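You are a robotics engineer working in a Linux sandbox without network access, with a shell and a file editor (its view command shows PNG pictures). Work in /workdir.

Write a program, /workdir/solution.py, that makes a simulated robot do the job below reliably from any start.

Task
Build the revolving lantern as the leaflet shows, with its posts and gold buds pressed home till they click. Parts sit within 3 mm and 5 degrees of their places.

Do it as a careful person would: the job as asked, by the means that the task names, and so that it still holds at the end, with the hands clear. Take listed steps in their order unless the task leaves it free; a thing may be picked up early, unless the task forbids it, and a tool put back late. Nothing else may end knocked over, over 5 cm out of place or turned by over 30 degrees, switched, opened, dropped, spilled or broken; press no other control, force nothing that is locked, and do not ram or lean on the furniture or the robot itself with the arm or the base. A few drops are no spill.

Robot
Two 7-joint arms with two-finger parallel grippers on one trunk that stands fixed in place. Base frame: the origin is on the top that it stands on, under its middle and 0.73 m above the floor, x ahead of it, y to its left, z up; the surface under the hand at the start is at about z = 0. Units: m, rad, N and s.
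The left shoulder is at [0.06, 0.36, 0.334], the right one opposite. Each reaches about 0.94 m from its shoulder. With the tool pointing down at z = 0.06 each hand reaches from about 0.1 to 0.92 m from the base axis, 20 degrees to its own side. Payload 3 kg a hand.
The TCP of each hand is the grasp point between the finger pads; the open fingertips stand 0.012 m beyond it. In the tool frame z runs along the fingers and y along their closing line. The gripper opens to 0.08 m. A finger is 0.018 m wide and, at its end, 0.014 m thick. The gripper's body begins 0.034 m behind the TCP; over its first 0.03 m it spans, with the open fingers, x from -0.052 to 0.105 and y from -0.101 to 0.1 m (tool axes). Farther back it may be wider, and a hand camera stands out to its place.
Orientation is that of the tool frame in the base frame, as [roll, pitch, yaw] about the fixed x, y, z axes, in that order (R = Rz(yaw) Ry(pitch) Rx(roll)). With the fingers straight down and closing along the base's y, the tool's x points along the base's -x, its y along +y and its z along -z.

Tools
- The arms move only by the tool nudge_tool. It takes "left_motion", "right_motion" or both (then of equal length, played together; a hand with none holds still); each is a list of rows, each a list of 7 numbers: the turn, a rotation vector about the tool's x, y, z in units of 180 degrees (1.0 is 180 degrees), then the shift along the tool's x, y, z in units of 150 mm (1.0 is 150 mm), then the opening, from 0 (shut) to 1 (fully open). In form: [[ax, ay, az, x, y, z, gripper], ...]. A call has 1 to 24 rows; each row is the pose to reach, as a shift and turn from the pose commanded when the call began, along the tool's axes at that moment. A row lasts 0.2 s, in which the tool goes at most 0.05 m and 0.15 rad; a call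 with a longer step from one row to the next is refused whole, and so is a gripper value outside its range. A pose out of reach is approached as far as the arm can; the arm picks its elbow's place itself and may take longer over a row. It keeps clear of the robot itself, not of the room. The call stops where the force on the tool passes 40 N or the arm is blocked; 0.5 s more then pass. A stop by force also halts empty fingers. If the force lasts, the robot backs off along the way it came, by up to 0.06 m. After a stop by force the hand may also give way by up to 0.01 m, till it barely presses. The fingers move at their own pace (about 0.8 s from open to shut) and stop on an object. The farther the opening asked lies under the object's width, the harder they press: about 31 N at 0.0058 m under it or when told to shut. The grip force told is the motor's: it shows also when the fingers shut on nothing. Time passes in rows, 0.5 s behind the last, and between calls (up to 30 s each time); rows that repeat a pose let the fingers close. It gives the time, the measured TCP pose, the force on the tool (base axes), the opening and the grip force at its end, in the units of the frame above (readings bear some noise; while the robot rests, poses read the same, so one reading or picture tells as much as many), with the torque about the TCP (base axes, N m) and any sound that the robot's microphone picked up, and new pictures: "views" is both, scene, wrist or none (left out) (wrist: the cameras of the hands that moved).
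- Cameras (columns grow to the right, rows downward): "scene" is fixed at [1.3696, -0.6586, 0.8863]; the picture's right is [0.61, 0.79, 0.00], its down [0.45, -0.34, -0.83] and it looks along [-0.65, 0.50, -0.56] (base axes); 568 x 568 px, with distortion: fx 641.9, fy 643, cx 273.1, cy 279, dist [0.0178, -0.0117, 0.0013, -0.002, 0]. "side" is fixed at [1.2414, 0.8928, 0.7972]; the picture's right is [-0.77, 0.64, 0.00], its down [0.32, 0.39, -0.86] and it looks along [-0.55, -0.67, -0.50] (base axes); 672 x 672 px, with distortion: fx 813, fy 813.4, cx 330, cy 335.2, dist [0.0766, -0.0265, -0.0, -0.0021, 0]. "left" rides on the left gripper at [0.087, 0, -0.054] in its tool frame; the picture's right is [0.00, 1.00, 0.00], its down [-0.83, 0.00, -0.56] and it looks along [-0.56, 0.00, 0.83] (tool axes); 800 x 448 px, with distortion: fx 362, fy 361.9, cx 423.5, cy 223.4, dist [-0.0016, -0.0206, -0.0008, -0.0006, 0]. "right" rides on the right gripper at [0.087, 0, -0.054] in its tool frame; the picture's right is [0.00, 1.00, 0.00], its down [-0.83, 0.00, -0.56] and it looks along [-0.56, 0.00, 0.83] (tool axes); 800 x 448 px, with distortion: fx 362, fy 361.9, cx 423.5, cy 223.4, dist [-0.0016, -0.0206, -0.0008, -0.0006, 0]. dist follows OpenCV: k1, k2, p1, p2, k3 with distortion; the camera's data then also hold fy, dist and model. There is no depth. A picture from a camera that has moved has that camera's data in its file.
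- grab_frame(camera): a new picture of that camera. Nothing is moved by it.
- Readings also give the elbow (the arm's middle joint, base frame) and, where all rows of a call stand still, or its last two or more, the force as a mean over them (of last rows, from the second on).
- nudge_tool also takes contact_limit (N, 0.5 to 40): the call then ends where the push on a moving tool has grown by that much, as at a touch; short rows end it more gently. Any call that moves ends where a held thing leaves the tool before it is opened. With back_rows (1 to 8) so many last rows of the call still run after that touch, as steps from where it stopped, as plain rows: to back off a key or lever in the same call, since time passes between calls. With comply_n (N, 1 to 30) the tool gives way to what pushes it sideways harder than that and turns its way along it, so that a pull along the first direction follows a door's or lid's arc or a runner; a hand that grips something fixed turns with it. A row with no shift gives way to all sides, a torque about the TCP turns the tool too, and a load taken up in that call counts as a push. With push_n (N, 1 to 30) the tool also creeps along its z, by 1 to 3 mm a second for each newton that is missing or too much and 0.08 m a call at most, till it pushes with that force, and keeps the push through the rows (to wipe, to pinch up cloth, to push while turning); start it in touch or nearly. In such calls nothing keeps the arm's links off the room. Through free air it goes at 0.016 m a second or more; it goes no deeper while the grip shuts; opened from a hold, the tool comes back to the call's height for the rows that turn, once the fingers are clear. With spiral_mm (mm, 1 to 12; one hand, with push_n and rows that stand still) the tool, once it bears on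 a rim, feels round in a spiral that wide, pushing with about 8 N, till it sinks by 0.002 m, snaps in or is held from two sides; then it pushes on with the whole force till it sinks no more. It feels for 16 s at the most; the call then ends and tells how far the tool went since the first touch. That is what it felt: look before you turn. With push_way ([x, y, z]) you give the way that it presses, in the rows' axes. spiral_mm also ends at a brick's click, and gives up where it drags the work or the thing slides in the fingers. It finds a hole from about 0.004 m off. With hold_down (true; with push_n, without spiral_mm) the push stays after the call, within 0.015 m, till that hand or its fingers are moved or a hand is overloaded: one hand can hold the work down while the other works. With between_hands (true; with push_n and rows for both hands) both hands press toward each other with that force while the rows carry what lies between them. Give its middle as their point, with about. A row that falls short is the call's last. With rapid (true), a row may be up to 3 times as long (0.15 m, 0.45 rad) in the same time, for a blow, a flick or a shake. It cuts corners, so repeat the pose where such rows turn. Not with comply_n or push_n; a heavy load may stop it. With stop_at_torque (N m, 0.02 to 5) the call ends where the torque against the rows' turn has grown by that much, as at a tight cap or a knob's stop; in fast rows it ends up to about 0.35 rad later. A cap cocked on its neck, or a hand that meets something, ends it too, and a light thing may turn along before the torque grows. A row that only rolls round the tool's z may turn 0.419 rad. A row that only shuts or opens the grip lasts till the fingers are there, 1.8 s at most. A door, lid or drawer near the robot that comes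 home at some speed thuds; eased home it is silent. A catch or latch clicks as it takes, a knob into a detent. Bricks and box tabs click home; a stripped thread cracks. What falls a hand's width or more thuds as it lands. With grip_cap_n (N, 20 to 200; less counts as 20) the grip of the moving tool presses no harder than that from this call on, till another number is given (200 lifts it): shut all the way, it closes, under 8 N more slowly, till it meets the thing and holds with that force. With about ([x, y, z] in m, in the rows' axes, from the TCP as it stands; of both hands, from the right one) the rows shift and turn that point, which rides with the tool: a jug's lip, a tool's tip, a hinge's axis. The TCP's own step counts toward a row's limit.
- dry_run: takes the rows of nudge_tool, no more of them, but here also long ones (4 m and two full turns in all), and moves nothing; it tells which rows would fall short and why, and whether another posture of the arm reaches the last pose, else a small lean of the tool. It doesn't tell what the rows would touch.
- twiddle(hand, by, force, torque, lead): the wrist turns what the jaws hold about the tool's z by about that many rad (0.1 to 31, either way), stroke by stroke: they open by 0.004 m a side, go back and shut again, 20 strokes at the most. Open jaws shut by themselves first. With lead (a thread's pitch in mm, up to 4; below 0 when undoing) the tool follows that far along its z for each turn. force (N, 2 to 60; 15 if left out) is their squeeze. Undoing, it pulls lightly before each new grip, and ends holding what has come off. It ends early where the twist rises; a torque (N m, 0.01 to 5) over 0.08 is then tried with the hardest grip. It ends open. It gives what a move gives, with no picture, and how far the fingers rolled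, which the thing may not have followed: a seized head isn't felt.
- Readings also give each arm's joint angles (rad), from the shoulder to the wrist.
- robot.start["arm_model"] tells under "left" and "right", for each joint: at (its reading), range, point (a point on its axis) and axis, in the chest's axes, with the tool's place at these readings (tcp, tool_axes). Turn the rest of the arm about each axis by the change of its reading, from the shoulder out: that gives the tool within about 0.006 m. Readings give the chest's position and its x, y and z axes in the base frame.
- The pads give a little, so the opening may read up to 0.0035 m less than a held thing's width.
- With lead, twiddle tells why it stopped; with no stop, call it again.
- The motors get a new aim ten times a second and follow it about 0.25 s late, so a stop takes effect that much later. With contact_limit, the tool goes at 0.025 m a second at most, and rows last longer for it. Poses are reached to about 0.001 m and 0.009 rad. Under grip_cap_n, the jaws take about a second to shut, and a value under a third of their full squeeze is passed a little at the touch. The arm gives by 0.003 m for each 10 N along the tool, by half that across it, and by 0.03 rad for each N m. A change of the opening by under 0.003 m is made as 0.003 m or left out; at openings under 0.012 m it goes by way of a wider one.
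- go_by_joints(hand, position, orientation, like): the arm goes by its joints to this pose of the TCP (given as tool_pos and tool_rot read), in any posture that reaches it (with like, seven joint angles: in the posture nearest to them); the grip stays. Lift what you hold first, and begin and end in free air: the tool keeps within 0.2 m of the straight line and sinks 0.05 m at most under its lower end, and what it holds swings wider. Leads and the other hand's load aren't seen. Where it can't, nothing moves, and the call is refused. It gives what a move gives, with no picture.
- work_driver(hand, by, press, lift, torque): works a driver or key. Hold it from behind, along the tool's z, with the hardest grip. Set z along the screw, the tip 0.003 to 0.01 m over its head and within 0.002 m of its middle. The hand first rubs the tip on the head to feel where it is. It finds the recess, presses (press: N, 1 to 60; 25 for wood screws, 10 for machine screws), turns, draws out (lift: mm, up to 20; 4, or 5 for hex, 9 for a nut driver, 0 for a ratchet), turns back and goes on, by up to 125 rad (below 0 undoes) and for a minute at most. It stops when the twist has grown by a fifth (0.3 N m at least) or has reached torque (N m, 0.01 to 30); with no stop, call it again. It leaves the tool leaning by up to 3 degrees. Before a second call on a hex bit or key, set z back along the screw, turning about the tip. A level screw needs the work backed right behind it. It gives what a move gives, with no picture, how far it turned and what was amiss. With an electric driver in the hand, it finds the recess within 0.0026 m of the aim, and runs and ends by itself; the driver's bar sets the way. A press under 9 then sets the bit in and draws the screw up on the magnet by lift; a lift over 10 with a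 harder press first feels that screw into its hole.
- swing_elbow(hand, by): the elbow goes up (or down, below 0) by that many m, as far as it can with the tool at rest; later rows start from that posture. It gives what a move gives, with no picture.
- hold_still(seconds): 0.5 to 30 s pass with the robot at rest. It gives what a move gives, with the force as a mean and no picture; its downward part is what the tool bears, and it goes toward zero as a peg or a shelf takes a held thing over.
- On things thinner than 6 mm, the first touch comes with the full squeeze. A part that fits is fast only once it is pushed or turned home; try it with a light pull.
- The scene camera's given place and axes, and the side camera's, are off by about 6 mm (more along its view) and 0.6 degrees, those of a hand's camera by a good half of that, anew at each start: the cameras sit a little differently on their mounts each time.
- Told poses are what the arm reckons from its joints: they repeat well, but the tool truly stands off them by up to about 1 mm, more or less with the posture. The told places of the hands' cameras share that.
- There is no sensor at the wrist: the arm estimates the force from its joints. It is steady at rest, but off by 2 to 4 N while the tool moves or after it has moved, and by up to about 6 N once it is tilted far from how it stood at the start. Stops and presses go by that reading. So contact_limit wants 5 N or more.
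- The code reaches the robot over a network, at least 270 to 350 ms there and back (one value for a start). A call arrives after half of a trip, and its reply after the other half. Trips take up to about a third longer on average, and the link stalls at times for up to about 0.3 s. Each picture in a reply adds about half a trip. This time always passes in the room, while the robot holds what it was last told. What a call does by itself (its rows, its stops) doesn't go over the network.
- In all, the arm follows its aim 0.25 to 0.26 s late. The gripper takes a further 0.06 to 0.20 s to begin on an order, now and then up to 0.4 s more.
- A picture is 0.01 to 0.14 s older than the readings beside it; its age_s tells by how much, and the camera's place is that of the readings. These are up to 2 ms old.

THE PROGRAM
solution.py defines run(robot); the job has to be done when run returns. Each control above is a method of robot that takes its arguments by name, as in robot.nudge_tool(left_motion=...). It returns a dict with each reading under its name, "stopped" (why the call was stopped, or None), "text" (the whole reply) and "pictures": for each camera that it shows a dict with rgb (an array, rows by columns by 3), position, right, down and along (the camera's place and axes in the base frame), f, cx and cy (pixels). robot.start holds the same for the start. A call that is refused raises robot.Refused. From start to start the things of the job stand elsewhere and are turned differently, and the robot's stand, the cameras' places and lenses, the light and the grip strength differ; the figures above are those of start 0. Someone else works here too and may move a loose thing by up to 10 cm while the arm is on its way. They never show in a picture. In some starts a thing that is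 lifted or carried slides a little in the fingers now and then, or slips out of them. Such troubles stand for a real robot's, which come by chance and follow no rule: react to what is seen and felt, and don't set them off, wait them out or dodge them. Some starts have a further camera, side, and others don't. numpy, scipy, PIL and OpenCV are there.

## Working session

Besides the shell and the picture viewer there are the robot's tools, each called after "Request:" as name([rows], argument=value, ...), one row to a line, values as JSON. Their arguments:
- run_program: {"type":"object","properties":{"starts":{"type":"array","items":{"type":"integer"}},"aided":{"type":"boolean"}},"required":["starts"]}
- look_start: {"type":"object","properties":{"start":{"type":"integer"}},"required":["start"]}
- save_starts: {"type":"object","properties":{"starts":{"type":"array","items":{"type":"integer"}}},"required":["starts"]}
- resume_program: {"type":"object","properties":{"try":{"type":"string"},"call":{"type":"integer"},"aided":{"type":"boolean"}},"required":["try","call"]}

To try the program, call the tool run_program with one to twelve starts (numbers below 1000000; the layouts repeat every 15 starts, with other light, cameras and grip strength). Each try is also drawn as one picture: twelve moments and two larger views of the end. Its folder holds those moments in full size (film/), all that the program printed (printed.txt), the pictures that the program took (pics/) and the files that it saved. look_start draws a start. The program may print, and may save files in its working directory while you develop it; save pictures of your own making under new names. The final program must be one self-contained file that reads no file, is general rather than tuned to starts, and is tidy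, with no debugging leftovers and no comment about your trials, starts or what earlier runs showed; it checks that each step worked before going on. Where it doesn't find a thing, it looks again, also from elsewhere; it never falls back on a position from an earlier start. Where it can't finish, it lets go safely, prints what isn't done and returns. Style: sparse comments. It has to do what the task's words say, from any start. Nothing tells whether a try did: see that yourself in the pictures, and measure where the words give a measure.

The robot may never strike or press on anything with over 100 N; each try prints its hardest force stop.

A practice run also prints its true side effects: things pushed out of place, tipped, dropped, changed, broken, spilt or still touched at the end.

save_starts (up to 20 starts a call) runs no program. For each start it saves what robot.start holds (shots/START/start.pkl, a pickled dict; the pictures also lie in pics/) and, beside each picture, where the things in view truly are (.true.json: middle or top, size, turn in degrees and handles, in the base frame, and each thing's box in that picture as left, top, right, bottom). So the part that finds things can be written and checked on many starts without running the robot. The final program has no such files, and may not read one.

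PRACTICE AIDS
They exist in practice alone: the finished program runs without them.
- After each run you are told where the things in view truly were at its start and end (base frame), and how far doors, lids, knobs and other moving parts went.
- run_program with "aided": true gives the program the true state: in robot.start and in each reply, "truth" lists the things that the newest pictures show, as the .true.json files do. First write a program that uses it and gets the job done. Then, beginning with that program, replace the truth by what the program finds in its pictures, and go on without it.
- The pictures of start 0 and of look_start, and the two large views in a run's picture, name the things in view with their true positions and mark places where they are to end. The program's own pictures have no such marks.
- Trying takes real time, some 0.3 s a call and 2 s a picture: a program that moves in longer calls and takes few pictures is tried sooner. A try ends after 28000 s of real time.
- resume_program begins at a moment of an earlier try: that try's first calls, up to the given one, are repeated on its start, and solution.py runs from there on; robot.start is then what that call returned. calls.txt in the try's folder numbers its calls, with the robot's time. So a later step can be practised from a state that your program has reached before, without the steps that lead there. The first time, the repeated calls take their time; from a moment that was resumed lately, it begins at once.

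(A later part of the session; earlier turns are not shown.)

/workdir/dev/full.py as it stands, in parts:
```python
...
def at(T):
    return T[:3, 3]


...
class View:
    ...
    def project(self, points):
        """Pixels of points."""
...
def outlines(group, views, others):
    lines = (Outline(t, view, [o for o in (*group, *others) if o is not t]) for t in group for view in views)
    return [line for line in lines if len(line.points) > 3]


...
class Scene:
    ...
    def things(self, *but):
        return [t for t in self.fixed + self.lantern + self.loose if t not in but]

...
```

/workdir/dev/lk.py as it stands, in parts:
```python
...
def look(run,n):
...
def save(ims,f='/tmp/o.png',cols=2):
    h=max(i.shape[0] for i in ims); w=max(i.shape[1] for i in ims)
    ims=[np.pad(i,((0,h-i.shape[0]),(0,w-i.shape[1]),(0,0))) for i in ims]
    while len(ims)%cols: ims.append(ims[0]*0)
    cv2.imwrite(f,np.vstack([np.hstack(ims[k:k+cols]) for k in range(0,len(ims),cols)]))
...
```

```bash
cd /workdir; echo; awk '/does not go in/{print NR}' runs/032_start1148/log.txt; n=$(awk '/does not go in/{print NR; exit}' runs/032_start1148/log.txt); sed -n "$((n-75)),$((n+32))p" runs/032_start1148/log.txt | cut -c1-175
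```

```text
338
 479 1101.0 166.6   track_lantern -> share 0.44 moved [-0.2 -0.2  0.1] 0.1deg ERR [-0.5 -0.1 10.8] tilt 0.1/0.0 yaw 1.55
 479 1101.0 166.7   track_load -> slip [-0.1  0.1 -0.5] [-0.  -0.1 -0. ] open 20.5 ERR [-0.7 -3.2 -2.4] tilt 0.2/50.0 foot [-67.9 -67.5 180.7]
 480 1103.9 166.7       nudge_tool right lim 10 pos [ 406.7 -121.8  226.4] F [-0.1  0.5  2.3] open 0.0205  []
 481 1105.0 167.6   track_lantern -> share 0.50 moved [ 0.2  0.5 -0.2] 0.1deg ERR [-0.3  0.5 10.6] tilt 0.1/0.0 yaw 1.67
 481 1105.0 167.7   track_load -> slip [-0.1  0.  -0.5] [ 0.  -0.1 -0. ] open 20.5 ERR [-0.4 -3.6 -2.3] tilt 0.6/50.0 foot [-68.2 -68.4 170.9]
 483 1108.9 167.7       nudge_tool right lim 10 pos [ 407.6 -121.7  226.9] F [-1.   0.6  1.8] open 0.0205  []
 484 1111.3 167.7       nudge_tool right lim 7 pos [ 407.8 -121.3  217.3] F [-0.9  1.3  2. ] open 0.0205 stopped in row 8 (right hand): the force on the tool changed by as muc
 486 1113.9 168.7   track_lantern -> share 0.46 moved [-0.1 -0.4 -0.2] 0.0deg ERR [-0.4  0.1 10.5] tilt 0.1/0.0 yaw 1.69
 486 1113.9 168.8   track_load -> slip [-0.1  0.  -0.5] [ 0.  -0.1 -0. ] open 20.5 ERR [-0.4 -3.  -2.3] tilt 0.5/50.0 foot [-67.1 -67.4 181.1]
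 487 1116.8 168.8       nudge_tool right lim 10 pos [ 407.  -122.4  227. ] F [-0.3  0.5  2. ] open 0.0205  []
 488 1117.9 169.9   track_lantern -> share 0.44 moved [0.  0.3 0.2] 0.0deg ERR [-0.4  0.4 10.7] tilt 0.1/0.0 yaw 1.65
 488 1117.9 169.9   track_load -> slip [-0.1 -0.  -0.5] [ 0.  -0.1 -0. ] open 20.5 ERR [-0.1 -4.1 -1.4] tilt 0.4/50.0 foot [-67.7 -68.9 171.8]
 490 1122.1 169.9       nudge_tool right lim 10 pos [ 406.3 -121.7  226.4] F [-2.   1.2  2.2] open 0.0205  []
 491 1123.1 171.0   track_lantern -> share 0.47 moved [-0.1 -0.3  0.1] 0.0deg ERR [-0.5  0.1 10.8] tilt 0.1/0.0 yaw 1.65
 491 1123.1 171.0   track_load -> slip [-0.4  0.  -0.5] [-0.  -0.2 -0. ] open 20.5 ERR [ 0.1 -3.4 -1.9] tilt 0.2/50.0 foot [-68.3 -67.8 171.2]
 493 1127.2 171.0       nudge_tool right lim 10 pos [ 406.1 -121.8  225.8] F [-1.3  1.2  1.5] open 0.0205  []
 494 1129.5 171.0       nudge_tool right lim 7 pos [ 405.9 -121.7  217.5] F [-0.4  0.7  2.4] open 0.0205 stopped in row 7 (right hand): the force on the tool changed by as muc
 496 1132.0 172.1   track_lantern -> share 0.45 moved [-0.  -0.5 -0.1] 0.0deg ERR [-0.5 -0.4 10.7] tilt 0.1/0.0 yaw 1.63
 496 1132.0 172.2   track_load -> slip [-0.4  0.1 -0.5] [-0.  -0.1  0. ] open 20.5 ERR [-0.6 -2.9 -2.7] tilt 0.2/50.0 foot [-69.  -66.8 179.5]
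 497 1135.0 172.2       nudge_tool right lim 10 pos [ 406.9 -123.2  227.1] F [-1.7  1.   2.1] open 0.0205  []
 498 1136.1 173.2   track_lantern -> share 0.48 moved [0.4 1.6 0. ] 0.0deg ERR [-0.1  1.2 10.7] tilt 0.1/0.0 yaw 1.67
 498 1136.1 173.2   track_load -> slip [-0.   0.1 -0.5] [ 0.  -0.1 -0. ] open 20.5 ERR [-0.2 -3.9 -1.5] tilt 0.5/51.0 foot [-68.2 -70.6 171.6]
 500 1140.0 173.2       nudge_tool right lim 10 pos [ 406.6 -120.5  226.3] F [-1.8  0.4  2.4] open 0.0205  []
 501 1141.1 174.3   track_lantern -> share 0.48 moved [-0.4 -2.1 -0.3] 0.0deg ERR [-0.6 -1.  10.5] tilt 0.1/0.0 yaw 1.69
 501 1141.1 174.3   track_load -> slip [-0.2 -0.  -0.5] [ 0.  -0.1 -0. ] open 20.5 ERR [-0.5 -3.4 -1.8] tilt 0.4/51.0 foot [-68.  -65.9 171.6]
 503 1145.1 174.3       nudge_tool right lim 10 pos [ 406.6 -122.6  225.8] F [-0.9  0.7  1.8] open 0.0205  []
 504 1146.2 175.3   track_lantern -> share 0.47 moved [0.3 2.4 0.2] 0.1deg ERR [-0.3  1.4 10.7] tilt 0.1/0.0 yaw 1.60
 504 1146.2 175.3   track_load -> slip [-0.1  0.  -0.5] [ 0.  -0.1 -0. ] open 20.5 ERR [-0.4 -3.4 -1.7] tilt 0.4/51.0 foot [-68.2 -70.3 170.4]
 506 1150.1 175.3       nudge_tool right lim 10 pos [ 406.7 -120.4  226.6] F [-0.2  1.6  2. ] open 0.0205  []
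 507 1151.2 176.2   track_lantern -> share 0.46 moved [-0.  -1.4  0. ] 0.1deg ERR [-0.3 -0.  10.7] tilt 0.1/0.0 yaw 1.66
 507 1151.2 176.3   track_load -> slip [-0.1  0.1 -0.5] [-0.  -0.1 -0. ] open 20.5 ERR [-0.6 -4.2 -2. ] tilt 0.4/51.0 foot [-68.3 -66.6 171.1]
 509 1155.1 176.3       nudge_tool right lim 10 pos [ 407.7 -121.8  227.2] F [-0.7  1.2  2.4] open 0.0205  []
 511 1157.7 176.3       nudge_tool right lim 10 pos [ 407.2 -120.4  226.4] F [-1.2  1.1  2.2] open 0.0205  []
 512 1160.0 176.3       nudge_tool right lim 7 pos [ 407.2 -120.4  217.3] F [-2.1  1.2  3. ] open 0.0205 stopped in row 7 (right hand): the force on the tool changed by as muc
 514 1162.6 177.4   track_lantern -> share 0.50 moved [-0.2 -0.2 -0.3] 0.0deg ERR [-0.5 -0.3 10.5] tilt 0.1/0.0 yaw 1.70
 514 1162.6 177.4   track_load -> slip [-0.3  0.  -0.5] [ 0.  -0.1 -0. ] open 20.5 ERR [-0.  -3.  -2.4] tilt 0.4/51.0 foot [-67.7 -66.2 181. ]
 515 1165.5 177.4       nudge_tool right lim 10 pos [ 406.9 -121.6  226.7] F [-0.4  0.8  2.6] open 0.0205  []
 516 1166.7 178.5   track_lantern -> share 0.51 moved [-0.  -0.6  0. ] 0.1deg ERR [-0.5 -0.9 10.5] tilt 0.1/0.0 yaw 1.75
 516 1166.7 178.5   track_load -> slip [-0.4  0.  -0.5] [-0.  -0.2 -0. ] open 20.5 ERR [-0.2 -3.2 -1.7] tilt 0.2/50.0 foot [-67.8 -66.6 171.7]
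 518 1170.6 178.5       nudge_tool right lim 10 pos [ 406.7 -123.8  225.9] F [-0.6  0.9  2. ] open 0.0205  []
 519 1171.7 179.5   track_lantern -> share 0.49 moved [-0.   0.9  0.1] 0.2deg ERR [-0.5 -0.  10.6] tilt 0.1/0.0 yaw 1.57
 519 1171.7 179.5   track_load -> slip [-0.4  0.  -0.5] [-0.  -0.2 -0. ] open 20.5 ERR [-0.7 -3.4 -1.5] tilt 0.3/50.0 foot [-68.2 -69.9 170.7]
 521 1175.6 179.5       nudge_tool right lim 10 pos [ 406.8 -121.7  226.5] F [-1.1  1.   2.2] open 0.0205  []
 522 1176.7 180.6   track_lantern -> share 0.54 moved [0.1 0.2 0.2] 0.1deg ERR [-0.4  0.2 10.7] tilt 0.1/0.0 yaw 1.66
 522 1176.7 180.7   track_load -> slip [-0.4  0.1 -0.5] [-0.  -0.2 -0. ] open 20.5 ERR [-0.5 -3.2 -2.3] tilt 0.2/50.0 foot [-68.1 -67.8 170.8]
 524 1180.8 180.7       nudge_tool right lim 10 pos [ 406.6 -123.2  226.5] F [0.  0.7 2.2] open 0.0205  []
 525 1183.1 180.7       nudge_tool right lim 7 pos [ 407.  -123.4  216.2] F [-1.   0.   2.4] open 0.0205 stopped in row 7 (right hand): the force on the tool changed by as muc
 527 1185.7 181.7   track_lantern -> share 0.51 moved [-0.1 -0.4 -0.2] 0.0deg ERR [-0.5 -0.2 10.5] tilt 0.1/0.0 yaw 1.68
 527 1185.7 181.8   track_load -> slip [-0.2  0.1 -0.5] [ 0.  -0.1 -0. ] open 20.5 ERR [-0.1 -3.2 -2.2] tilt 0.3/50.0 foot [-67.7 -69.5 181. ]
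 528 1188.6 181.8       nudge_tool right lim 10 pos [ 406.9 -122.1  226.5] F [-0.8  1.5  2.1] open 0.0205  []
 529 1189.7 182.7   track_lantern -> share 0.42 moved [0.  0.  0.1] 0.0deg ERR [-0.5 -0.1 10.6] tilt 0.2/0.0 yaw 1.64
 529 1189.7 182.8   track_load -> slip [-0.1  0.  -0.5] [ 0.  -0.1 -0. ] open 20.5 ERR [ 0.4 -3.7 -2.3] tilt 0.3/50.0 foot [-68.3 -68.1 170.9]
 531 1193.6 182.8       nudge_tool right lim 10 pos [ 404.9 -120.1  226.6] F [-1.3  1.9  1.9] open 0.0205  []
 532 1195.9 182.8       nudge_tool right lim 7 pos [ 405.1 -119.9  217.4] F [-1.6  0.5  1.8] open 0.0205 stopped in row 7 (right hand): the force on the tool changed by as muc
 534 1198.5 183.9   track_lantern -> share 0.48 moved [0.1 0.2 0.2] 0.1deg ERR [-0.4  0.1 10.8] tilt 0.2/0.0 yaw 1.73
 534 1198.5 184.0   track_load -> slip [-0.   0.1 -0.5] [-0.  -0.1 -0. ] open 20.5 ERR [ 0.  -3.9 -1.3] tilt 0.3/50.0 foot [-69.8 -66.4 180.7]
 535 1201.5 184.0       nudge_tool right lim 10 pos [ 407.2 -121.5  227.1] F [-0.4  1.   1.3] open 0.0205  []
 536 1202.6 185.1   track_lantern -> share 0.47 moved [ 0.  -0.2 -0.2] 0.1deg ERR [-0.4 -0.1 10.6] tilt 0.2/0.0 yaw 1.68
 536 1202.6 185.2   track_load -> slip [-0.1  0.  -0.5] [ 0.  -0.1 -0. ] open 20.5 ERR [ 0.2 -3.2 -1.2] tilt 0.4/51.0 foot [-67.5 -67.7 171.9]
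 538 1206.9 185.2       nudge_tool right lim 10 pos [ 408.1 -120.4  225.9] F [-0.7  0.8  2.6] open 0.0205  []
 539 1209.2 185.2       nudge_tool right lim 7 pos [ 408.3 -120.1  217.3] F [-0.8  0.4  3.3] open 0.0205 stopped in row 7 (right hand): the force on the tool changed by as muc
 541 1211.7 186.2   track_lantern -> share 0.48 moved [ 0.2  0.9 -0. ] 0.0deg ERR [-0.2  0.8 10.6] tilt 0.2/0.0 yaw 1.68
 541 1211.7 186.3   track_load -> slip [-0.1  0.  -0.5] [ 0.  -0.1 -0. ] open 20.5 ERR [ 0.3 -3.8 -2.4] tilt 0.4/51.0 foot [-66.6 -67.3 179.7]
 542 1214.7 186.3       nudge_tool right lim 10 pos [ 407.1 -121.8  226.7] F [-1.   1.   2.9] open 0.0205  []
 543 1215.7 187.2   track_lantern -> share 0.51 moved [-0.1  0.   0. ] 0.0deg ERR [-0.3  0.9 10.7] tilt 0.2/0.0 yaw 1.68
 543 1215.7 187.3   track_load -> slip [-0.1  0.  -0.5] [ 0.  -0.1 -0. ] open 20.5 ERR [ 0.  -3.3 -2.1] tilt 0.2/50.0 foot [-67.9 -68.7 171. ]
 545 1219.6 187.3       nudge_tool right lim 10 pos [ 409.  -122.4  226.6] F [-0.5  1.5  1.6] open 0.0205  []
 546 1222.0 187.3       nudge_tool right lim 7 pos [ 409.1 -122.7  216.9] F [-1.5  1.3  3. ] open 0.0205 stopped in row 7 (right hand): the force on the tool changed by as muc
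 548 1224.5 188.3   track_lantern -> share 0.44 moved [-0.1 -0.4 -0.2] 0.1deg ERR [-0.4  0.4 10.5] tilt 0.2/0.0 yaw 1.61
 548 1224.5 188.3   track_load -> slip [-0.1  0.  -0.5] [ 0.  -0.1 -0. ] open 20.5 ERR [-0.3 -3.1 -2.4] tilt 0.2/50.0 foot [-66.1 -69.3 181.9]
 549 1227.4 188.3       nudge_tool right lim 10 pos [ 406.9 -121.4  226.3] F [-1.6  0.4  2.1] open 0.0205  []
 550 1228.5 189.2   track_lantern -> share 0.49 moved [-0.  -0.1  0.2] 0.1deg ERR [-0.4  0.3 10.7] tilt 0.2/0.0 yaw 1.72
 550 1228.5 189.3   track_load -> slip [-0.2  0.  -0.5] [ 0.  -0.1 -0. ] open 20.5 ERR [-0.1 -4.2 -2.1] tilt 0.3/50.0 foot [-68. -68. 171.]
 552 1232.6 189.3       nudge_tool right lim 10 pos [ 404.8 -122.7  226.8] F [-1.   0.6  2.5] open 0.0205  []
 553 1235.0 189.3       nudge_tool right lim 7 pos [ 404.6 -122.7  217.2] F [-0.1  0.6  2.7] open 0.0205 stopped in row 7 (right hand): the force on the tool changed by as muc
 554 1236.5 189.3   ! insert the bud does not go in
 554 1236.5 189.3 free_hands 
 560 1252.8 189.4       nudge_tool right lim 6 pos [430.4 154.6  32.9] F [-0.6 -0.2 -0.4] open 0.0205 stopped in row 18 (right hand): the force on the tool changed by as much 
 562 1255.9 190.4 insert bud right cost 8.0 pick([432.2 154.9  33.5] y-45 l15) place([ 407.  -122.2  205.5] y-88 l90)
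 563 1258.0 190.4 park left
 568 1271.3 190.6   track_part -> share 0.50 moved [ 7.4 -1.1 -0. ] 17.6deg ERR [0.7 4.6 0.1] tilt 90.0/90.0
 570 1274.8 190.7   track_part -> share 0.49 moved [-0.1 -5.5  0.3] 11.9deg ERR [ 0.3 -0.4  0.1] tilt 90.0/90.0
 570 1274.8 190.7   ! insert there is no room round the bud
 570 1274.8 190.7 free_hands 
 570 1274.8 192.1 insert bud right cost 10.9 pick([436.3 150.7  28.9] y138 l15) place([ 407. -122.  207.] y92 l75)
 575 1286.8 192.3   track_part -> share 0.42 moved [-1.4  0.  -0. ] 6.7deg ERR [-0.4 -0.6  0.1] tilt 90.0/90.0
 577 1290.5 192.4   track_part -> share 0.39 moved [-0.9  0.4 -0.1] 3.9deg ERR [-0.7 -0.7  0.1] tilt 90.0/90.0
 579 1294.7 192.5       nudge_tool right lim 8 pos [435.5 150.4  28.9] F [ 0.3 -0.3 -0.1] open 0.0335  []
 582 1299.8 192.5   track_load -> slip [-0.1  0.2  0.4] [-0.   0.1 -0. ] open 20.5 ERR [-0.7 -0.1 -0.7] tilt 89.9/90.0 foot [-20.5 187.2  42.2]
 588 1314.3 193.7   track_lantern -> share 0.48 moved [-0.  -0.1 -0.1] 0.1deg ERR [-0.4  0.2 10.6] tilt 0.2/0.0 yaw 1.79
 588 1314.3 193.7   track_load -> slip [-0.1  0.1  0.6] [-0.  0.  0.] open 20.5 ERR [-0.2  0.8  1.1] tilt 0.1/0.0 foot [-68.1 -66.9 183.3]
 589 1317.4 193.7       nudge_tool right lim 10 pos [ 407.1 -123.3  226.6] F [-0.7  1.4  1.4] open 0.0205  []
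 590 1318.5 194.7   track_lantern -> share 0.47 moved [0.  1.2 0.3] 0.3deg ERR [-0.4  1.4 10.9] tilt 0.2/0.0 yaw 1.49
 590 1318.5 194.8   track_load -> slip [ 6.5  0.2 -0.4] [-0.   0.1  0. ] open 20.5 ERR [-0.3 -2.4 -5.4] tilt 0.4/0.0 foot [-68.  -72.7 164.4]
 592 1322.7 194.8       nudge_tool right lim 10 pos [ 406.7 -118.7  233. ] F [-1.1  0.9  2.4] open 0.0205  []
 593 1323.7 195.7   track_lantern -> share 0.49 moved [-0.2 -2.  -0.2] 0.2deg ERR [-0.6 -0.6 10.7] tilt 0.2/0.0 yaw 1.70
 593 1323.7 195.8   track_load -> slip [ 6.5  0.2 -0.4] [-0.   0.1  0. ] open 20.5 ERR [-0.8 -3.  -6.2] tilt 0.5/0.0 foot [-68.3 -66.1 170.8]
 595 1327.6 195.8       nudge_tool right lim 10 pos [ 406.9 -120.7  233.1] F [-1.3  1.4  1.4] open 0.0205  []
 596 1328.7 196.7   track_lantern -> share 0.44 moved [ 0.  -0.3 -0.1] 0.1deg ERR [-0.6 -0.9 10.6] tilt 0.2/0.0 yaw 1.79
 596 1328.7 196.7   track_load -> slip [-0.   0.2  0.4] [-0.  0.  0.] open 20.5 ERR [-0.4 -0.5  0.6] tilt 0.4/0.0 foot [-68.  -65.3 177.8]
 598 1332.6 196.8       nudge_tool right lim 10 pos [ 407.3 -123.3  226.8] F [-1.5  1.2  1.3] open 0.0205  []
 599 1333.7 197.7   track_lantern -> share 0.45 moved [0.  0.2 0.1] 0.1deg ERR [-0.6 -0.6 10.7] tilt 0.2/0.0 yaw 1.67
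 599 1333.7 197.8   track_load -> slip [-0.   0.2  0.4] [-0.  0.  0.] open 20.5 ERR [-0.1 -0.1  0.9] tilt 0.4/0.0 foot [-67.6 -68.2 170.9]
 600 1337.7 197.8       nudge_tool right lim 7 pos [ 407.3 -123.1  209.6] F [-0.6  0.6  1.5] open 0.0205  []
 601 1339.8 197.8       nudge_tool right lim 36 pos [ 407.  -123.   205.1] F [-0.5  2.6 26.9] open 0.0205  ['heard: snap']
 604 1344.5 197.8   insert -> share 0.45 moved [0.  0.2 0.1] 0.1deg
 604 1344.5 201.1 shift bud left cost 7.4 pick([591.4 316.2  29.1] y45 l0) place([470.5  24.9 203.9] y92 l90)
 608 1356.9 201.3   track_part -> share 0.57 moved [0.5 0.4 0. ] 9.3deg ERR [-0.5 -0.1  0.1] tilt 90.0/90.0
```

```bash
cd /workdir; sed -n 222,262p runs/032_start1148/log.txt | cut -c1-185; echo; for s in 1146 1148; do echo $s; grep -E "track_lantern|^.{18}insert |shift" runs/032_start$s/log.txt | awk '/track_lantern/{y=$NF; if (y-p>0.35||p-y>0.35) print; p=y; next} {print substr($0,1,130)}' | head -60; done
```

```text
 413  959.7 152.7   track_lantern -> share 0.43 moved [-0.1  0.   0.1] 0.0deg ERR [-0.4 -0.5  9.7] tilt 0.1/0.0 yaw 0.16
 413  959.7 152.8   track_load -> slip [0.3 0.2 0.6] [-0.   0.2 -0. ] open 20.5 ERR [-0.7 -0.2 -0.4] tilt 0.3/0.0 foot [-67.9  68.3 171.1]
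 414  964.6 152.8       nudge_tool left lim 7 pos [406.9  28.8 207. ] F [ 0.2  4.1 -0.6] open 0.0205  []
 415  966.7 152.8       nudge_tool left lim 36 pos [407.   29.5 203.4] F [ 1.4  4.9 20.5] open 0.0205  ['heard: snap']
 418  971.3 152.8   insert -> share 0.43 moved [-0.1  0.   0.1] 0.0deg
 418  971.3 154.1 insert bud left cost 6.6 pick([470.7 194.4  28.2] y-180 l20) place([543.8  28.7 204.1] y75 l90)
 423  984.0 154.3   track_part -> share 0.70 moved [-0.2 -0.  -0.1] 0.0deg ERR [-0.1  0.4  0.1] tilt 110.0/110.0
 425  987.7 154.5   track_part -> share 0.72 moved [-0.3 -0.3 -0.4] 0.0deg ERR [-0.5  0.1  0.1] tilt 110.0/110.0
 427  991.9 154.5       nudge_tool left lim 8 pos [470.4 194.1  28.4] F [ 1.8 -1.4 -1.6] open 0.0345  []
 430  997.0 154.6   track_load -> slip [-0.1 -0.1 -0.3] [ 0. -0. -0.] open 20.5 ERR [-0.   0.4  1. ] tilt 110.0/110.0 foot [-19.  239.8  47.7]
 435 1009.0 156.2   track_lantern -> share 0.43 moved [ 0.2 -0.2 -0. ] 0.1deg ERR [-0.2 -0.7  9.6] tilt 0.1/0.0 yaw 0.09
 435 1009.0 156.3   track_load -> slip [1.1 0.2 0.1] [-0.   0.2  0.1] open 20.5 ERR [-0.   0.1  0.2] tilt 0.4/0.0 foot [ 67.4  67.5 183.6]
 436 1012.6 156.3       nudge_tool left lim 10 pos [544.6  29.2 223.9] F [ 1.1  2.8 -0.7] open 0.0205  []
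 437 1013.7 157.7   track_lantern -> share 0.44 moved [-0.2  0.2  0.3] 0.1deg ERR [-0.4 -0.5  9.9] tilt 0.1/0.0 yaw 0.16
 437 1013.7 157.8   track_load -> slip [0.5 0.2 0.4] [-0.   0.2  0. ] open 20.5 ERR [-0.5 -0.4 -0.2] tilt 0.2/0.0 foot [ 68.1  67.8 170.8]
 438 1018.3 157.8       nudge_tool left lim 7 pos [544.5  29.3 206.1] F [ 0.9  1.8 -2.3] open 0.0205  []
 439 1020.4 157.8       nudge_tool left lim 36 pos [544.7  29.5 203.4] F [ 1.8  1.6 18.9] open 0.0205  ['heard: snap']
 442 1025.2 157.8   insert -> share 0.44 moved [-0.2  0.2  0.3] 0.1deg
 442 1025.2 159.3 insert bud right cost 8.5 pick([430.5 153.9  28.9] y135 l15) place([ 406.7 -119.4  206. ] y90 l75)
 443 1028.0 159.3 park left
 448 1037.8 159.5   track_part -> share 0.51 moved [-1.2  1.1 -0. ] 3.6deg ERR [-0.1 -0.8  0.1] tilt 90.0/90.0
 451 1043.1 159.7   track_part -> share 0.50 moved [-0.1  0.8 -0.1] 0.5deg ERR [ 0.  -0.4  0.1] tilt 90.0/90.0
 453 1047.2 159.7       nudge_tool right lim 8 pos [430.3 154.6  28.8] F [0.4 0.1 0.1] open 0.0341  []
 456 1052.2 159.8   track_load -> slip [-0.   0.3  0.4] [-0.  0. -0.] open 20.5 ERR [-0.5  0.4 -0.1] tilt 89.8/90.0 foot [-34.  189.3  43.1]
 462 1066.7 161.0   track_lantern -> share 0.56 moved [0.4 1.6 0.7] 0.0deg ERR [ 0.   1.1 10.6] tilt 0.1/0.0 yaw 0.13
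 462 1066.7 161.0   track_load -> slip [0.  0.2 0.3] [-0.  0.  0.] open 20.5 ERR [-0.4  0.2  0.1] tilt 0.2/0.0 foot [-68.4 -69.  182.4]
 463 1069.7 161.0       nudge_tool right lim 10 pos [ 407.2 -118.6  226.6] F [-1.   0.5  2.1] open 0.0205  []
 464 1070.7 162.0   track_lantern -> share 0.48 moved [-0.  -0.1  0.1] 0.1deg ERR [-0.   1.  10.8] tilt 0.1/0.0 yaw 0.05
 464 1070.7 162.1   track_load -> slip [ 6.8  0.3 -0.5] [-0.   0.1  0. ] open 20.5 ERR [-0.1 -3.2 -5.6] tilt 0.1/0.0 foot [-68.  -71.3 164.6]
 466 1074.9 162.1       nudge_tool right lim 10 pos [ 407.2 -115.5  232.6] F [-1.1  1.3  2.1] open 0.0205  []
 467 1076.0 163.2   track_lantern -> share 0.51 moved [ 0.1 -0.1  0. ] 0.1deg ERR [ 0.   0.9 10.8] tilt 0.1/0.0 yaw 0.12
 467 1076.0 163.3   track_load -> slip [ 6.8  0.3 -0.5] [-0.   0.1  0. ] open 20.5 ERR [-0.1 -3.  -5.6] tilt 0.1/0.0 foot [-68.2 -67.9 170.6]
 468 1080.4 163.3       nudge_tool right lim 7 pos [ 407.  -115.2  217.7] F [-0.8  1.4  2.7] open 0.0205 stopped in row 9 (right hand): the force on the tool changed by as much as was a
 469 1082.7 163.3       nudge_tool right lim 36 pos [ 407.2 -114.1  208.3] F [-0.8  4.7 13.5] open 0.0205  []
 471 1085.9 163.3       nudge_tool right lim 36 pos [ 406.6 -114.3  205.5] F [-0.6  5.5 26.8] open 0.0205  []
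 474 1090.1 164.4   track_lantern -> share 0.50 moved [-2.4 -2.4 -0.1] 1.4deg ERR [-0.3  0.5 10.6] tilt 0.1/0.0 yaw 1.56
 474 1090.1 164.5   track_load -> slip [-0.1  0.1 -0.5] [-0.  -0.1 -0. ] open 20.5 ERR [-0.  -3.6 -2.6] tilt 0.2/50.0 foot [-67.3 -61.5 187.7]
 475 1093.5 164.5       nudge_tool right lim 10 pos [ 407.1 -121.6  226.3] F [-2.9  1.1  2.8] open 0.0205  []
 476 1094.6 165.6   track_lantern -> share 0.42 moved [-0.  -0.3  0.1] 0.1deg ERR [-0.3  0.2 10.7] tilt 0.1/0.0 yaw 1.65
 476 1094.6 165.6   track_load -> slip [-0.1  0.  -0.5] [-0.  -0.1 -0. ] open 20.5 ERR [-0.1 -3.1 -2.3] tilt 0.2/50.0 foot [-67.6 -67.6 171. ]
 477 1098.4 165.6       nudge_tool right lim 7 pos [ 406.9 -121.8  217.4] F [-1.3  0.5  2.2] open 0.0205 stopped in row 7 (right hand): the force on the tool changed by as much as was a

1146
  46   83.6  42.3 shift bud left cost 12.9 pick([518.9 235.2  29.7] y150 l15) place([572.8 386.3  29.7] y-114 l15)
  66  153.5  60.3 shift bud left cost 13.0 pick([344.3 197.9  27.3] y-180 l15) place([599.6 464.9  27.3] y176 l15)
  87  213.3  76.1 shift bud left cost 12.6 pick([598.  293.7  29.8] y20 l15) place([625.7 601.1  17.8] y-154 l15)
 107  271.1  91.3 insert post right cost 4.3 pick([ 549.8 -104.7  163. ] y92 l0) place([407.1 173.6 172.4] y-180 l0)
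 133  331.9  93.8 insert post left cost 4.4 pick([ 549.6 -160.   162.5] y-90 l0) place([543.  174.2 173.6] y-90 l0)
 165  393.6  97.4 insert post right cost 2.7 pick([ 550.2 -214.5  161.7] y90 l0) place([406.5  36.9 172.9] y180 l0)
 188  436.6  99.9 insert post right cost 2.5 pick([ 550.2 -269.5  162.2] y90 l0) place([543.3  37.6 173. ] y90 l0)
 207  471.6 102.4 insert lamp left cost 2.6 pick([567.5 246.3 109. ] y-105 l0) place([475.4 105.3 137. ] y-90 l0)
 230  518.9 105.7 insert drum left cost 4.4 pick([418.  311.6 111. ] y-60 l0) place([475.1 104.4 169.2] y-75 l0)
 254  565.1 108.9 insert yellow screen left cost 4.9 pick([ 410.  -154.8  148.8] y180 l2) place([407.  104.7 173.1] y-90 l0)
 282  624.3 112.3 insert yellow screen left cost 5.0 pick([ 410.6 -264.6  148.7] y-180 l2) place([543.  103.7 173.5] y-90 l0)
 309  682.6 116.0 insert pink screen left cost 4.4 pick([409.9 -99.6 149.2] y-180 l2) place([474.7  36.  173.4] y180 l0)
 335  736.2 120.5 insert pink screen left cost 4.5 pick([ 410.1 -209.8  148.6] y180 l2) place([474.4 172.2 172.3] y180 l0)
 359  791.0 124.7 insert top frame left cost 3.4 pick([424.9 465.6  36. ] y-98 l0) place([474.6 104.5 206.3] y-90 l0)
 382  839.9 132.0 insert bud left cost 6.4 pick([514.1 303.   29.1] y-111 l0) place([407.  178.1 204.3] y90 l90)
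 406  891.5 136.9 insert bud left cost 5.2 pick([571.4 384.3  26.6] y-45 l0) place([544.7 174.8 205.1] y75 l90)
 431  940.8 141.5 insert bud left cost 5.4 pick([592.2 465.1  27.7] y-0 l5) place([406.4  32.3 205.1] y-105 l90)
 449  976.7 143.1   track_lantern -> share 0.44 moved [ 2.3  2.  -0.7] 1.9deg ERR [-0.4 -1.4  9.8] tilt 0.0/0.0 yaw -1.94
 456  991.7 145.1 insert bud left cost 7.1 pick([630.1 605.4  16.9] y-45 l15) place([543.6  29.6 205.8] y-92 l75)
1148
  45   84.1  37.8 shift bud left cost 10.6 pick([497.7 118.8  26.6] y150 l0) place([531.5 155.6  26.6] y45 l0)
  63  153.8  50.5 shift bud left cost 9.9 pick([444.1 129.2  26.6] y175 l0) place([431.5 153.6  26.6] y-45 l0)
  82  206.4  59.3 shift bud left cost 12.2 pick([345.  138.8  27.1] y-180 l0) place([587.6 317.7  27.1] y-20 l0)
 105  262.1  77.2 shift bud left cost 11.7 pick([661.8   9.4  14.2] y170 l0) place([470.1 198.1  26.2] y-100 l0)
 112  292.9  77.6   ! shift there is no room round the bud
 112  292.9  88.7 shift bud left cost 13.3 pick([659.4  10.4  14.9] y0 l0) place([469.  196.8  26.9] y80 l0)
 131  343.4 104.8 insert post right cost 3.8 pick([ 550.  -254.8  162.4] y91 l0) place([407.   22.7 172.6] y90 l0)
 154  406.8 106.7 insert post right cost 4.0 pick([ 550.1 -309.8  162.3] y91 l0) place([542.8  23.4 172.4] y90 l0)
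 173  443.8 108.7 insert post right cost 3.0 pick([ 549.9 -364.8  161.9] y92 l0) place([ 406.8 -112.5  172.3] y90 l0)
 193  484.8 110.7 insert post right cost 2.2 pick([ 549.8 -420.   161.8] y4 l0) place([ 542.9 -112.4  171.9] y90 l0)
 215  525.1 113.9 insert lamp right cost 2.4 pick([ 616.8 -205.8  109. ] y90 l0) place([474.7 -44.7 135.7] y90 l0)
 239  573.5 118.2 insert drum left cost 3.2 pick([663.4 203.7 106.8] y-180 l13) place([475.  -44.3 169.1] y-105 l0)
 265  631.0 121.2 insert yellow screen right cost 6.5 pick([ 410.1 -304.8  148.8] y-180 l2) place([406.9 -45.5 172.7] y90 l0)
 288  682.9 124.2 insert yellow screen right cost 6.7 pick([ 410.1 -414.9  148.8] y0 l2) place([542.9 -45.1 172. ] y90 l0)
 313  737.0 128.6 insert pink screen left cost 5.0 pick([ 410.2 -249.9  148.8] y-180 l2) place([ 474.7 -113.1  172.6] y180 l0)
 338  793.5 132.2 insert pink screen right cost 6.7 pick([ 410.1 -359.8  149. ] y-180 l2) place([474.4  22.6 172.2] y180 l0)
 363  852.3 136.5 insert top frame left cost 3.6 pick([435.8 321.1  36. ] y-97 l0) place([474.1 -45.6 206.1] y-90 l0)
 385  900.6 144.0 insert bud left cost 6.4 pick([531.8 155.3  29.1] y45 l0) place([407.   28.5 203.8] y90 l90)
 418  971.3 154.1 insert bud left cost 6.6 pick([470.7 194.4  28.2] y-180 l20) place([543.8  28.7 204.1] y75 l90)
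 442 1025.2 159.3 insert bud right cost 8.5 pick([430.5 153.9  28.9] y135 l15) place([ 406.7 -119.4  206. ] y90 l75)
 474 1090.1 164.4   track_lantern -> share 0.50 moved [-2.4 -2.4 -0.1] 1.4deg ERR [-0.3  0.5 10.6] tilt 0.1/0.0 yaw 1.56
 562 1255.9 190.4 insert bud right cost 8.0 pick([432.2 154.9  33.5] y-45 l15) place([ 407.  -122.2  205.5] y-88 l90)
 570 1274.8 192.1 insert bud right cost 10.9 pick([436.3 150.7  28.9] y138 l15) place([ 407. -122.  207.] y92 l75)
 604 1344.5 201.1 shift bud left cost 7.4 pick([591.4 316.2  29.1] y45 l0) place([470.5  24.9 203.9] y92 l90)
 626 1393.8 202.6 insert bud right cost 5.6 pick([471.5  19.2 205. ] y90 l0) place([ 542.6 -113.   206.8] y92 l0)
```

```bash
cd /workdir; n=$(awk '/touched too early/{print NR; exit}' runs/032_start1153/log.txt); sed -n "$((n-14)),$((n+30))p" runs/032_start1153/log.txt | cut -c1-195
```

```text
 150  366.8 107.8       nudge_tool right lim 7 pos [406.9 124.4 176.5] F [ 0.1 -2.6  0.9] open 0.0159  []
 151  368.9 107.8       nudge_tool right lim 36 pos [406.5 124.  175.3] F [-1.1 -5.6 21.8] open 0.0159  ['heard: snap']
 154  373.6 107.8   insert -> share 0.73 moved [-0.   0.  -0.3] 0.0deg
 154  373.6 109.0 insert post right cost 4.2 pick([ 550.3 -209.6  162.4] y90 l0) place([542.1 124.4 171.6] y90 l0)
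 157  379.3 109.1   track_part -> share 0.59 moved [ 0.5  0.9 -0.4] 0.9deg ERR [0.8 1.4 1. ] tilt 0.5/0.0
 159  382.9 109.3   track_part -> share 0.71 moved [-0.1 -0.2  0.4] 0.7deg ERR [0.7 1.2 1.4] tilt 0.2/0.0
 161  387.2 109.3       nudge_tool right lim 8 pos [ 550.4 -208.6  162.5] F [ 0.5  0.1 -0.5] open 0.036  []
 164  392.1 109.5   track_load -> slip [-0.1  0.3  0.5] [ 0.1 -0.1  0.1] open 15.1 ERR [ 0.2  2.3 17.7] tilt 0.0/0.0 foot [  74.1 -265.1   36. ]
 168  400.9 109.8   track_lantern -> share 0.62 moved [-0.1  1.3 -0.5] 0.1deg ERR [-0.5  2.2  8.2] tilt 0.0/0.0 yaw 0.22
 168  400.9 110.0   track_load -> slip [1.1 0.1 1.6] [ 0.1 -0.   0.6] open 15.1 ERR [-1.4  2.4 14.9] tilt 0.5/0.0 foot [67.1 66.6 18.8]
 169  403.1 110.0       nudge_tool right lim 10 pos [544.6 125.4 198.7] F [ 0.3 -1.1  1.6] open 0.0151  []
 170  404.1 110.3   track_lantern -> share 0.60 moved [-0.3  0.  -0.4] 0.1deg ERR [-0.8  2.2  7.8] tilt 0.0/0.0 yaw 0.17
 170  404.1 110.5   track_load -> slip [0.8 0.1 0.1] [0.1 0.7 0.6] open 15.1 ERR [-1.6  1.2 16.5] tilt 1.0/0.0 foot [68.2 66.3 11.7]
 172  407.6 110.5       nudge_tool right lim 10 pos [543.9 124.6 204.8] F [ 1.2  0.2 -1. ] open 0.0151 stopped in row 3 (right hand): the force on the tool changed by as much as was asked; the co
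 173  409.2 110.5   ! insert the post touched too early
 173  409.2 110.5 free_hands 
 177  415.9 110.7   track_load -> slip [ 0.   0.2 -0.1] [-0.3  0.1  0.1] open 15.1 ERR [ 0.5  2.3 18. ] tilt 0.1/1.0 foot [  75.7 -266.3   18.1]
 179  419.2 110.8       nudge_tool right lim 6 pos [ 551.4 -208.5  193.3] F [ 0.3 -1.6  0.5] open 0.0151 stopped in row 5 (right hand): the force on the tool changed by as much as was asked; the 
 181  422.1 110.8       nudge_tool right lim 6 pos [ 552.6 -209.3  193.1] F [ 0.5 -0.5 -1.6] open 0.0151 stopped in row 5 (right hand): the force on the tool changed by as much as was asked; the 
 183  425.1 110.8       nudge_tool right lim 6 pos [ 549.6 -208.6  192.8] F [ 0.3 -0.5  0.7] open 0.0151 stopped in row 5 (right hand): the force on the tool changed by as much as was asked; the 
 185  428.1 110.8       nudge_tool right lim 6 pos [ 551.6 -207.2  192.8] F [ 1.3 -1.8 -0.7] open 0.0151 stopped in row 6 (right hand): the force on the tool changed by as much as was asked; the 
 187  431.0 110.8       nudge_tool right lim 6 pos [ 551.5 -209.9  192.8] F [ 3.  -2.  -0.5] open 0.0151 stopped in row 6 (right hand): the force on the tool changed by as much as was asked; the 
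 189  433.8 110.8       nudge_tool right lim 6 pos [ 549.5 -206.5  192.8] F [0.9 1.  0.6] open 0.0152 stopped in row 5 (right hand): the force on the tool changed by as much as was asked; the com
 191  436.6 110.8       nudge_tool right lim 6 pos [ 552.5 -206.6  192.6] F [-0.2 -1.1  0.1] open 0.0152 stopped in row 5 (right hand): the force on the tool changed by as much as was asked; the 
 193  439.5 110.8       nudge_tool right lim 6 pos [ 553.  -210.4  192.8] F [ 1.3 -1.5  2.2] open 0.0152 stopped in row 5 (right hand): the force on the tool changed by as much as was asked; the 
 195  442.4 110.8       nudge_tool right lim 6 pos [ 549.1 -210.5  192.7] F [ 3.   0.5 -0.7] open 0.0152 stopped in row 5 (right hand): the force on the tool changed by as much as was asked; the 
 197  445.2 110.8       nudge_tool right lim 6 pos [ 552.8 -206.9  192.3] F [ 3.6 -1.   1.9] open 0.0152 stopped in row 5 (right hand): the force on the tool changed by as much as was asked; the 
 199  448.5 111.8 insert post right cost 3.0 pick([ 552.6 -206.9  192.3] y-0 l0) place([542.  125.5 170.8] y-180 l0)
 202  454.9 111.9   ! track_part the post is not where it was
 202  454.9 111.9   ! insert the post is not where it was
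 202  454.9 111.9 free_hands 
 202  454.9 111.9 search ['post']
 213  475.6 119.7   search -> [0]
 213  475.6 120.9 insert post right cost 3.4 pick([ 550.3 -264.5  161.8] y90 l0) place([542.  125.5 170.8] y0 l0)
 216  490.0 121.0   track_part -> share 0.67 moved [ 0.4  0.8 -0.3] 0.7deg ERR [0.9 1.5 0.5] tilt 0.5/0.0
 218  493.5 121.2   track_part -> share 0.73 moved [-0.2 -0.3  0.7] 0.8deg ERR [0.7 1.2 1.3] tilt 0.2/0.0
 220  497.7 121.2       nudge_tool right lim 8 pos [ 550.7 -263.7  162.4] F [ 1.5 -0.4  0. ] open 0.0362  []
 223  502.6 121.3   track_load -> slip [-0.   0.3 -0.4] [0.  0.6 0. ] open 15.9 ERR [0.8 0.7 1.7] tilt 0.5/0.0 foot [  75.9 -322.4   37.7]
 227  511.4 121.6   track_lantern -> share 0.45 moved [ 1.  -2.1  0.5] 0.9deg ERR [0.2 0.1 8.3] tilt 0.0/0.0 yaw 1.11
 227  511.4 121.8   track_load -> slip [-0.1  0.3 -0.2] [0.1 0.4 0.1] open 15.9 ERR [0.3 1.3 0.1] tilt 0.4/0.0 foot [66.2 69.4 19.8]
 228  513.6 121.8       nudge_tool right lim 10 pos [543.  123.1 197.3] F [1.3 0.1 1.5] open 0.0159  []
 229  514.6 122.1   track_lantern -> share 0.50 moved [0.5 0.5 0.9] 1.0deg ERR [0.7 0.7 9.2] tilt 0.0/0.0 yaw 0.16
 229  514.6 122.2   track_load -> slip [-0.   0.3 -0.3] [0.1 0.4 0. ] open 15.9 ERR [0.5 0.1 0.6] tilt 0.2/0.0 foot [66.7 67.1 10.5]
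 231  517.9 122.3       nudge_tool right lim 10 pos [544.  124.5 196.8] F [-0.4 -1.   0.7] open 0.0159  []
 232  518.9 122.5   track_lantern -> share 0.53 moved [-0.   0.4  0.7] 0.2deg ERR [0.7 1.  9.8] tilt 0.0/0.0 yaw -0.02
```

```bash
cd /workdir/dev; cat t27.py; echo ------; cat t28.py; ls -d ../runs/*/ | sed -E 's/.*runs\/([0-9]+)_.*/\1/' | sort | uniq -c | tail -16; for r in 021 023 024 030 031 032; do echo $r $(ls ../runs/${r}_*/look*.pkl 2>/dev/null | wc -l); done; df -h /workdir | tail -1
cat > t62.py <<'E'
from lk import *
ims=[]
for run,n in (('032_start1148',462),('032_start1148',464),('032_start1153',164),('032_start1153',168)):
    sc,V,held,tr=look(run,n)
    for v in V:
        uv=v.project(held.cloud); c=(uv.mean(0) if 'bud' in held.kind.name else v.project(at(held.pose))).astype(int); r=110 if v is V[0] and 'bud' in held.kind.name else 55
        im=np.pad(v.rgb,((r,r),(r,r),(0,0)))[c[1]:c[1]+2*r,c[0]:c[0]+2*r,::-1]; z=440/(2*r)
        im=cv2.resize(im,(440,440),interpolation=cv2.INTER_CUBIC)
        for l in outlines([held],[v],sc.things()):
            for p in (v.project(l.points)-c+r+.5)*z: cv2.circle(im,tuple(p.astype(int)),1,(0,255,0),-1)
        ims.append(im)
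save(ims,cols=4)
E
python3 t62.py
```

```text
# cache of in-hand sequences: (run, look, kind, side, grasp, view tools after register, lantern, truth centre)
from lk import *
H={'post':.088,'lamp':.056,'drum':.0525,'screen':.07,'frame':.017,'bud':.015}
def centre(name,P): return carry(P,Z*H[next(k for k in H if k in name)])
def truth_c(tr,name,c):
    key=next(k for k in H if k in name); T=[np.array(t['centre']) for t in tr if key in t['name']]
    return min(T,key=lambda t:np.linalg.norm(t-c)) if T else None
if __name__=='__main__':
  for r in sys.argv[1:]:
    seqs=[]; last=None
    for n in looks(r):
        d=pickle.load(open('/workdir/runs/%s/look%04d.pkl'%(r,n),'rb'))
        if not d['loads']: last=None; continue
        (side,(k,p)),=d['loads'].items()
        if last is None: last=[]; seqs.append((k,side,p,last))
        if len(last)>5: continue
        sc,V,held,tr=look(r,n)
        if len(V)==2:
            j=Job.__new__(Job); j.scene=sc
            seat=min(held.kind.seats,key=lambda s:gap(at(sc.base@s),at(held.pose)))
            try: j.track_lantern(V,[held],seat)
            except Trouble: continue
        last.append((n,[v.tool for v in V],[t.pose for t in sc.lantern]))
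    pickle.dump(seqs,open('/tmp/seq_%s.pkl'%r,'wb'))
------
from t27 import *
import multiprocessing as mp
def old(st,views,things):
    tool,slip=views[0].tool,st['pose']@inv(st['grasp'])
    expected=tool@pose(at(slip)*(1,0,1),rot(rotvec(slip)*Y))@st['grasp']; best=.15
    for sag in (0,.008):
        held=Thing(st['shape'],shifted(expected,-Z*sag))
        move,share=refit([held],views,things,(1,.4,1.5,.3,.8,.4),tool)
        if share>best: best,st['pose']=share+.08,inv(tool)@move@held.pose
    st['share']=best-.08
def anch(st,views,things,spread=(1,.4,1.5,.3,.8,.4),b=.06):
    tool,slip=views[0].tool,st['pose']@inv(st['grasp'])
    last=tool@pose(at(slip)*(1,0,1),rot(rotvec(slip)*Y))@st['grasp']; best=.15
    for start,reaches in ((tool@st['grasp'],(6,4,2.5)),(last,(8,4,2.5)),(last,(24,12,5,2.5)),(shifted(last,-Z*.008),(16,8,4,2.5))):
        held=Thing(st['shape'],start)
        move,share=fit([held],views,things,spread,tool,reaches)
        if share>best: best,st['pose']=share+b,inv(tool)@move@held.pose
    st['share']=best-b
def none(st,views,things): st['share']=0
ALG=dict(old=old,anch=anch,anch2=lambda *a:anch(*a,b=.12),none=none)
def one(r):
    out=[]
    for k,side,grasp,seq in pickle.load(open('/tmp/seq_%s.pkl'%r,'rb')):
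        kind=STEPS[k-6]; S={a:dict(pose=grasp,grasp=grasp,shape=kind.shape) for a in ALG}
        for i,(n,tools,lan) in enumerate(seq[:4]):
            sc,V,held,tr=look(r,n)
            for v,t in zip(V,tools): v.tool=t
            for t,p in zip(sc.lantern,lan): t.pose=p
            V.sort(key=lambda v:v.side!=side); row={}
            c=truth_c(tr,kind.name,centre(kind.name,V[0].tool@grasp))
            if c is None: continue
            for a,f in ALG.items():
                f(S[a],V,sc.things()); row[a]=((centre(kind.name,V[0].tool@S[a]['pose'])-c)*1e3,S[a]['share'])
            out.append((kind.name,r,n,i,len(V),row))
    return out
if __name__=='__main__':
    R=[f[9:-4] for f in sorted(glob.glob('/tmp/seq_*.pkl'))]
    out=sum(mp.Pool(2).map(one,R,1),[]); pickle.dump(out,open('/tmp/t28.pkl','wb'))
    for kind in STEPS:
        for nv in (1,2):
            rows=[o for o in out if o[0]==kind.name and o[4]==nv]
            s='%-14s v%d n%3d '%(kind.name,nv,len(rows))
            for a in ALG:
                e=np.array([np.linalg.norm(o[5][a][0]) for o in rows]); s+='| %s %.1f %.1f %.1f '%(a,np.median(e),np.percentile(e,95),e.max())
            print(s)
     12 017
     12 018
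      1 019
     10 020
     12 021
     12 022
     12 023
     12 024
      1 025
      1 026
     12 027
      3 028
      1 029
     12 030
     12 031
     12 032
021 1572
023 1452
024 1469
030 1602
031 565
032 1538
/dev/vda        252G   19G   63G  23% /
```

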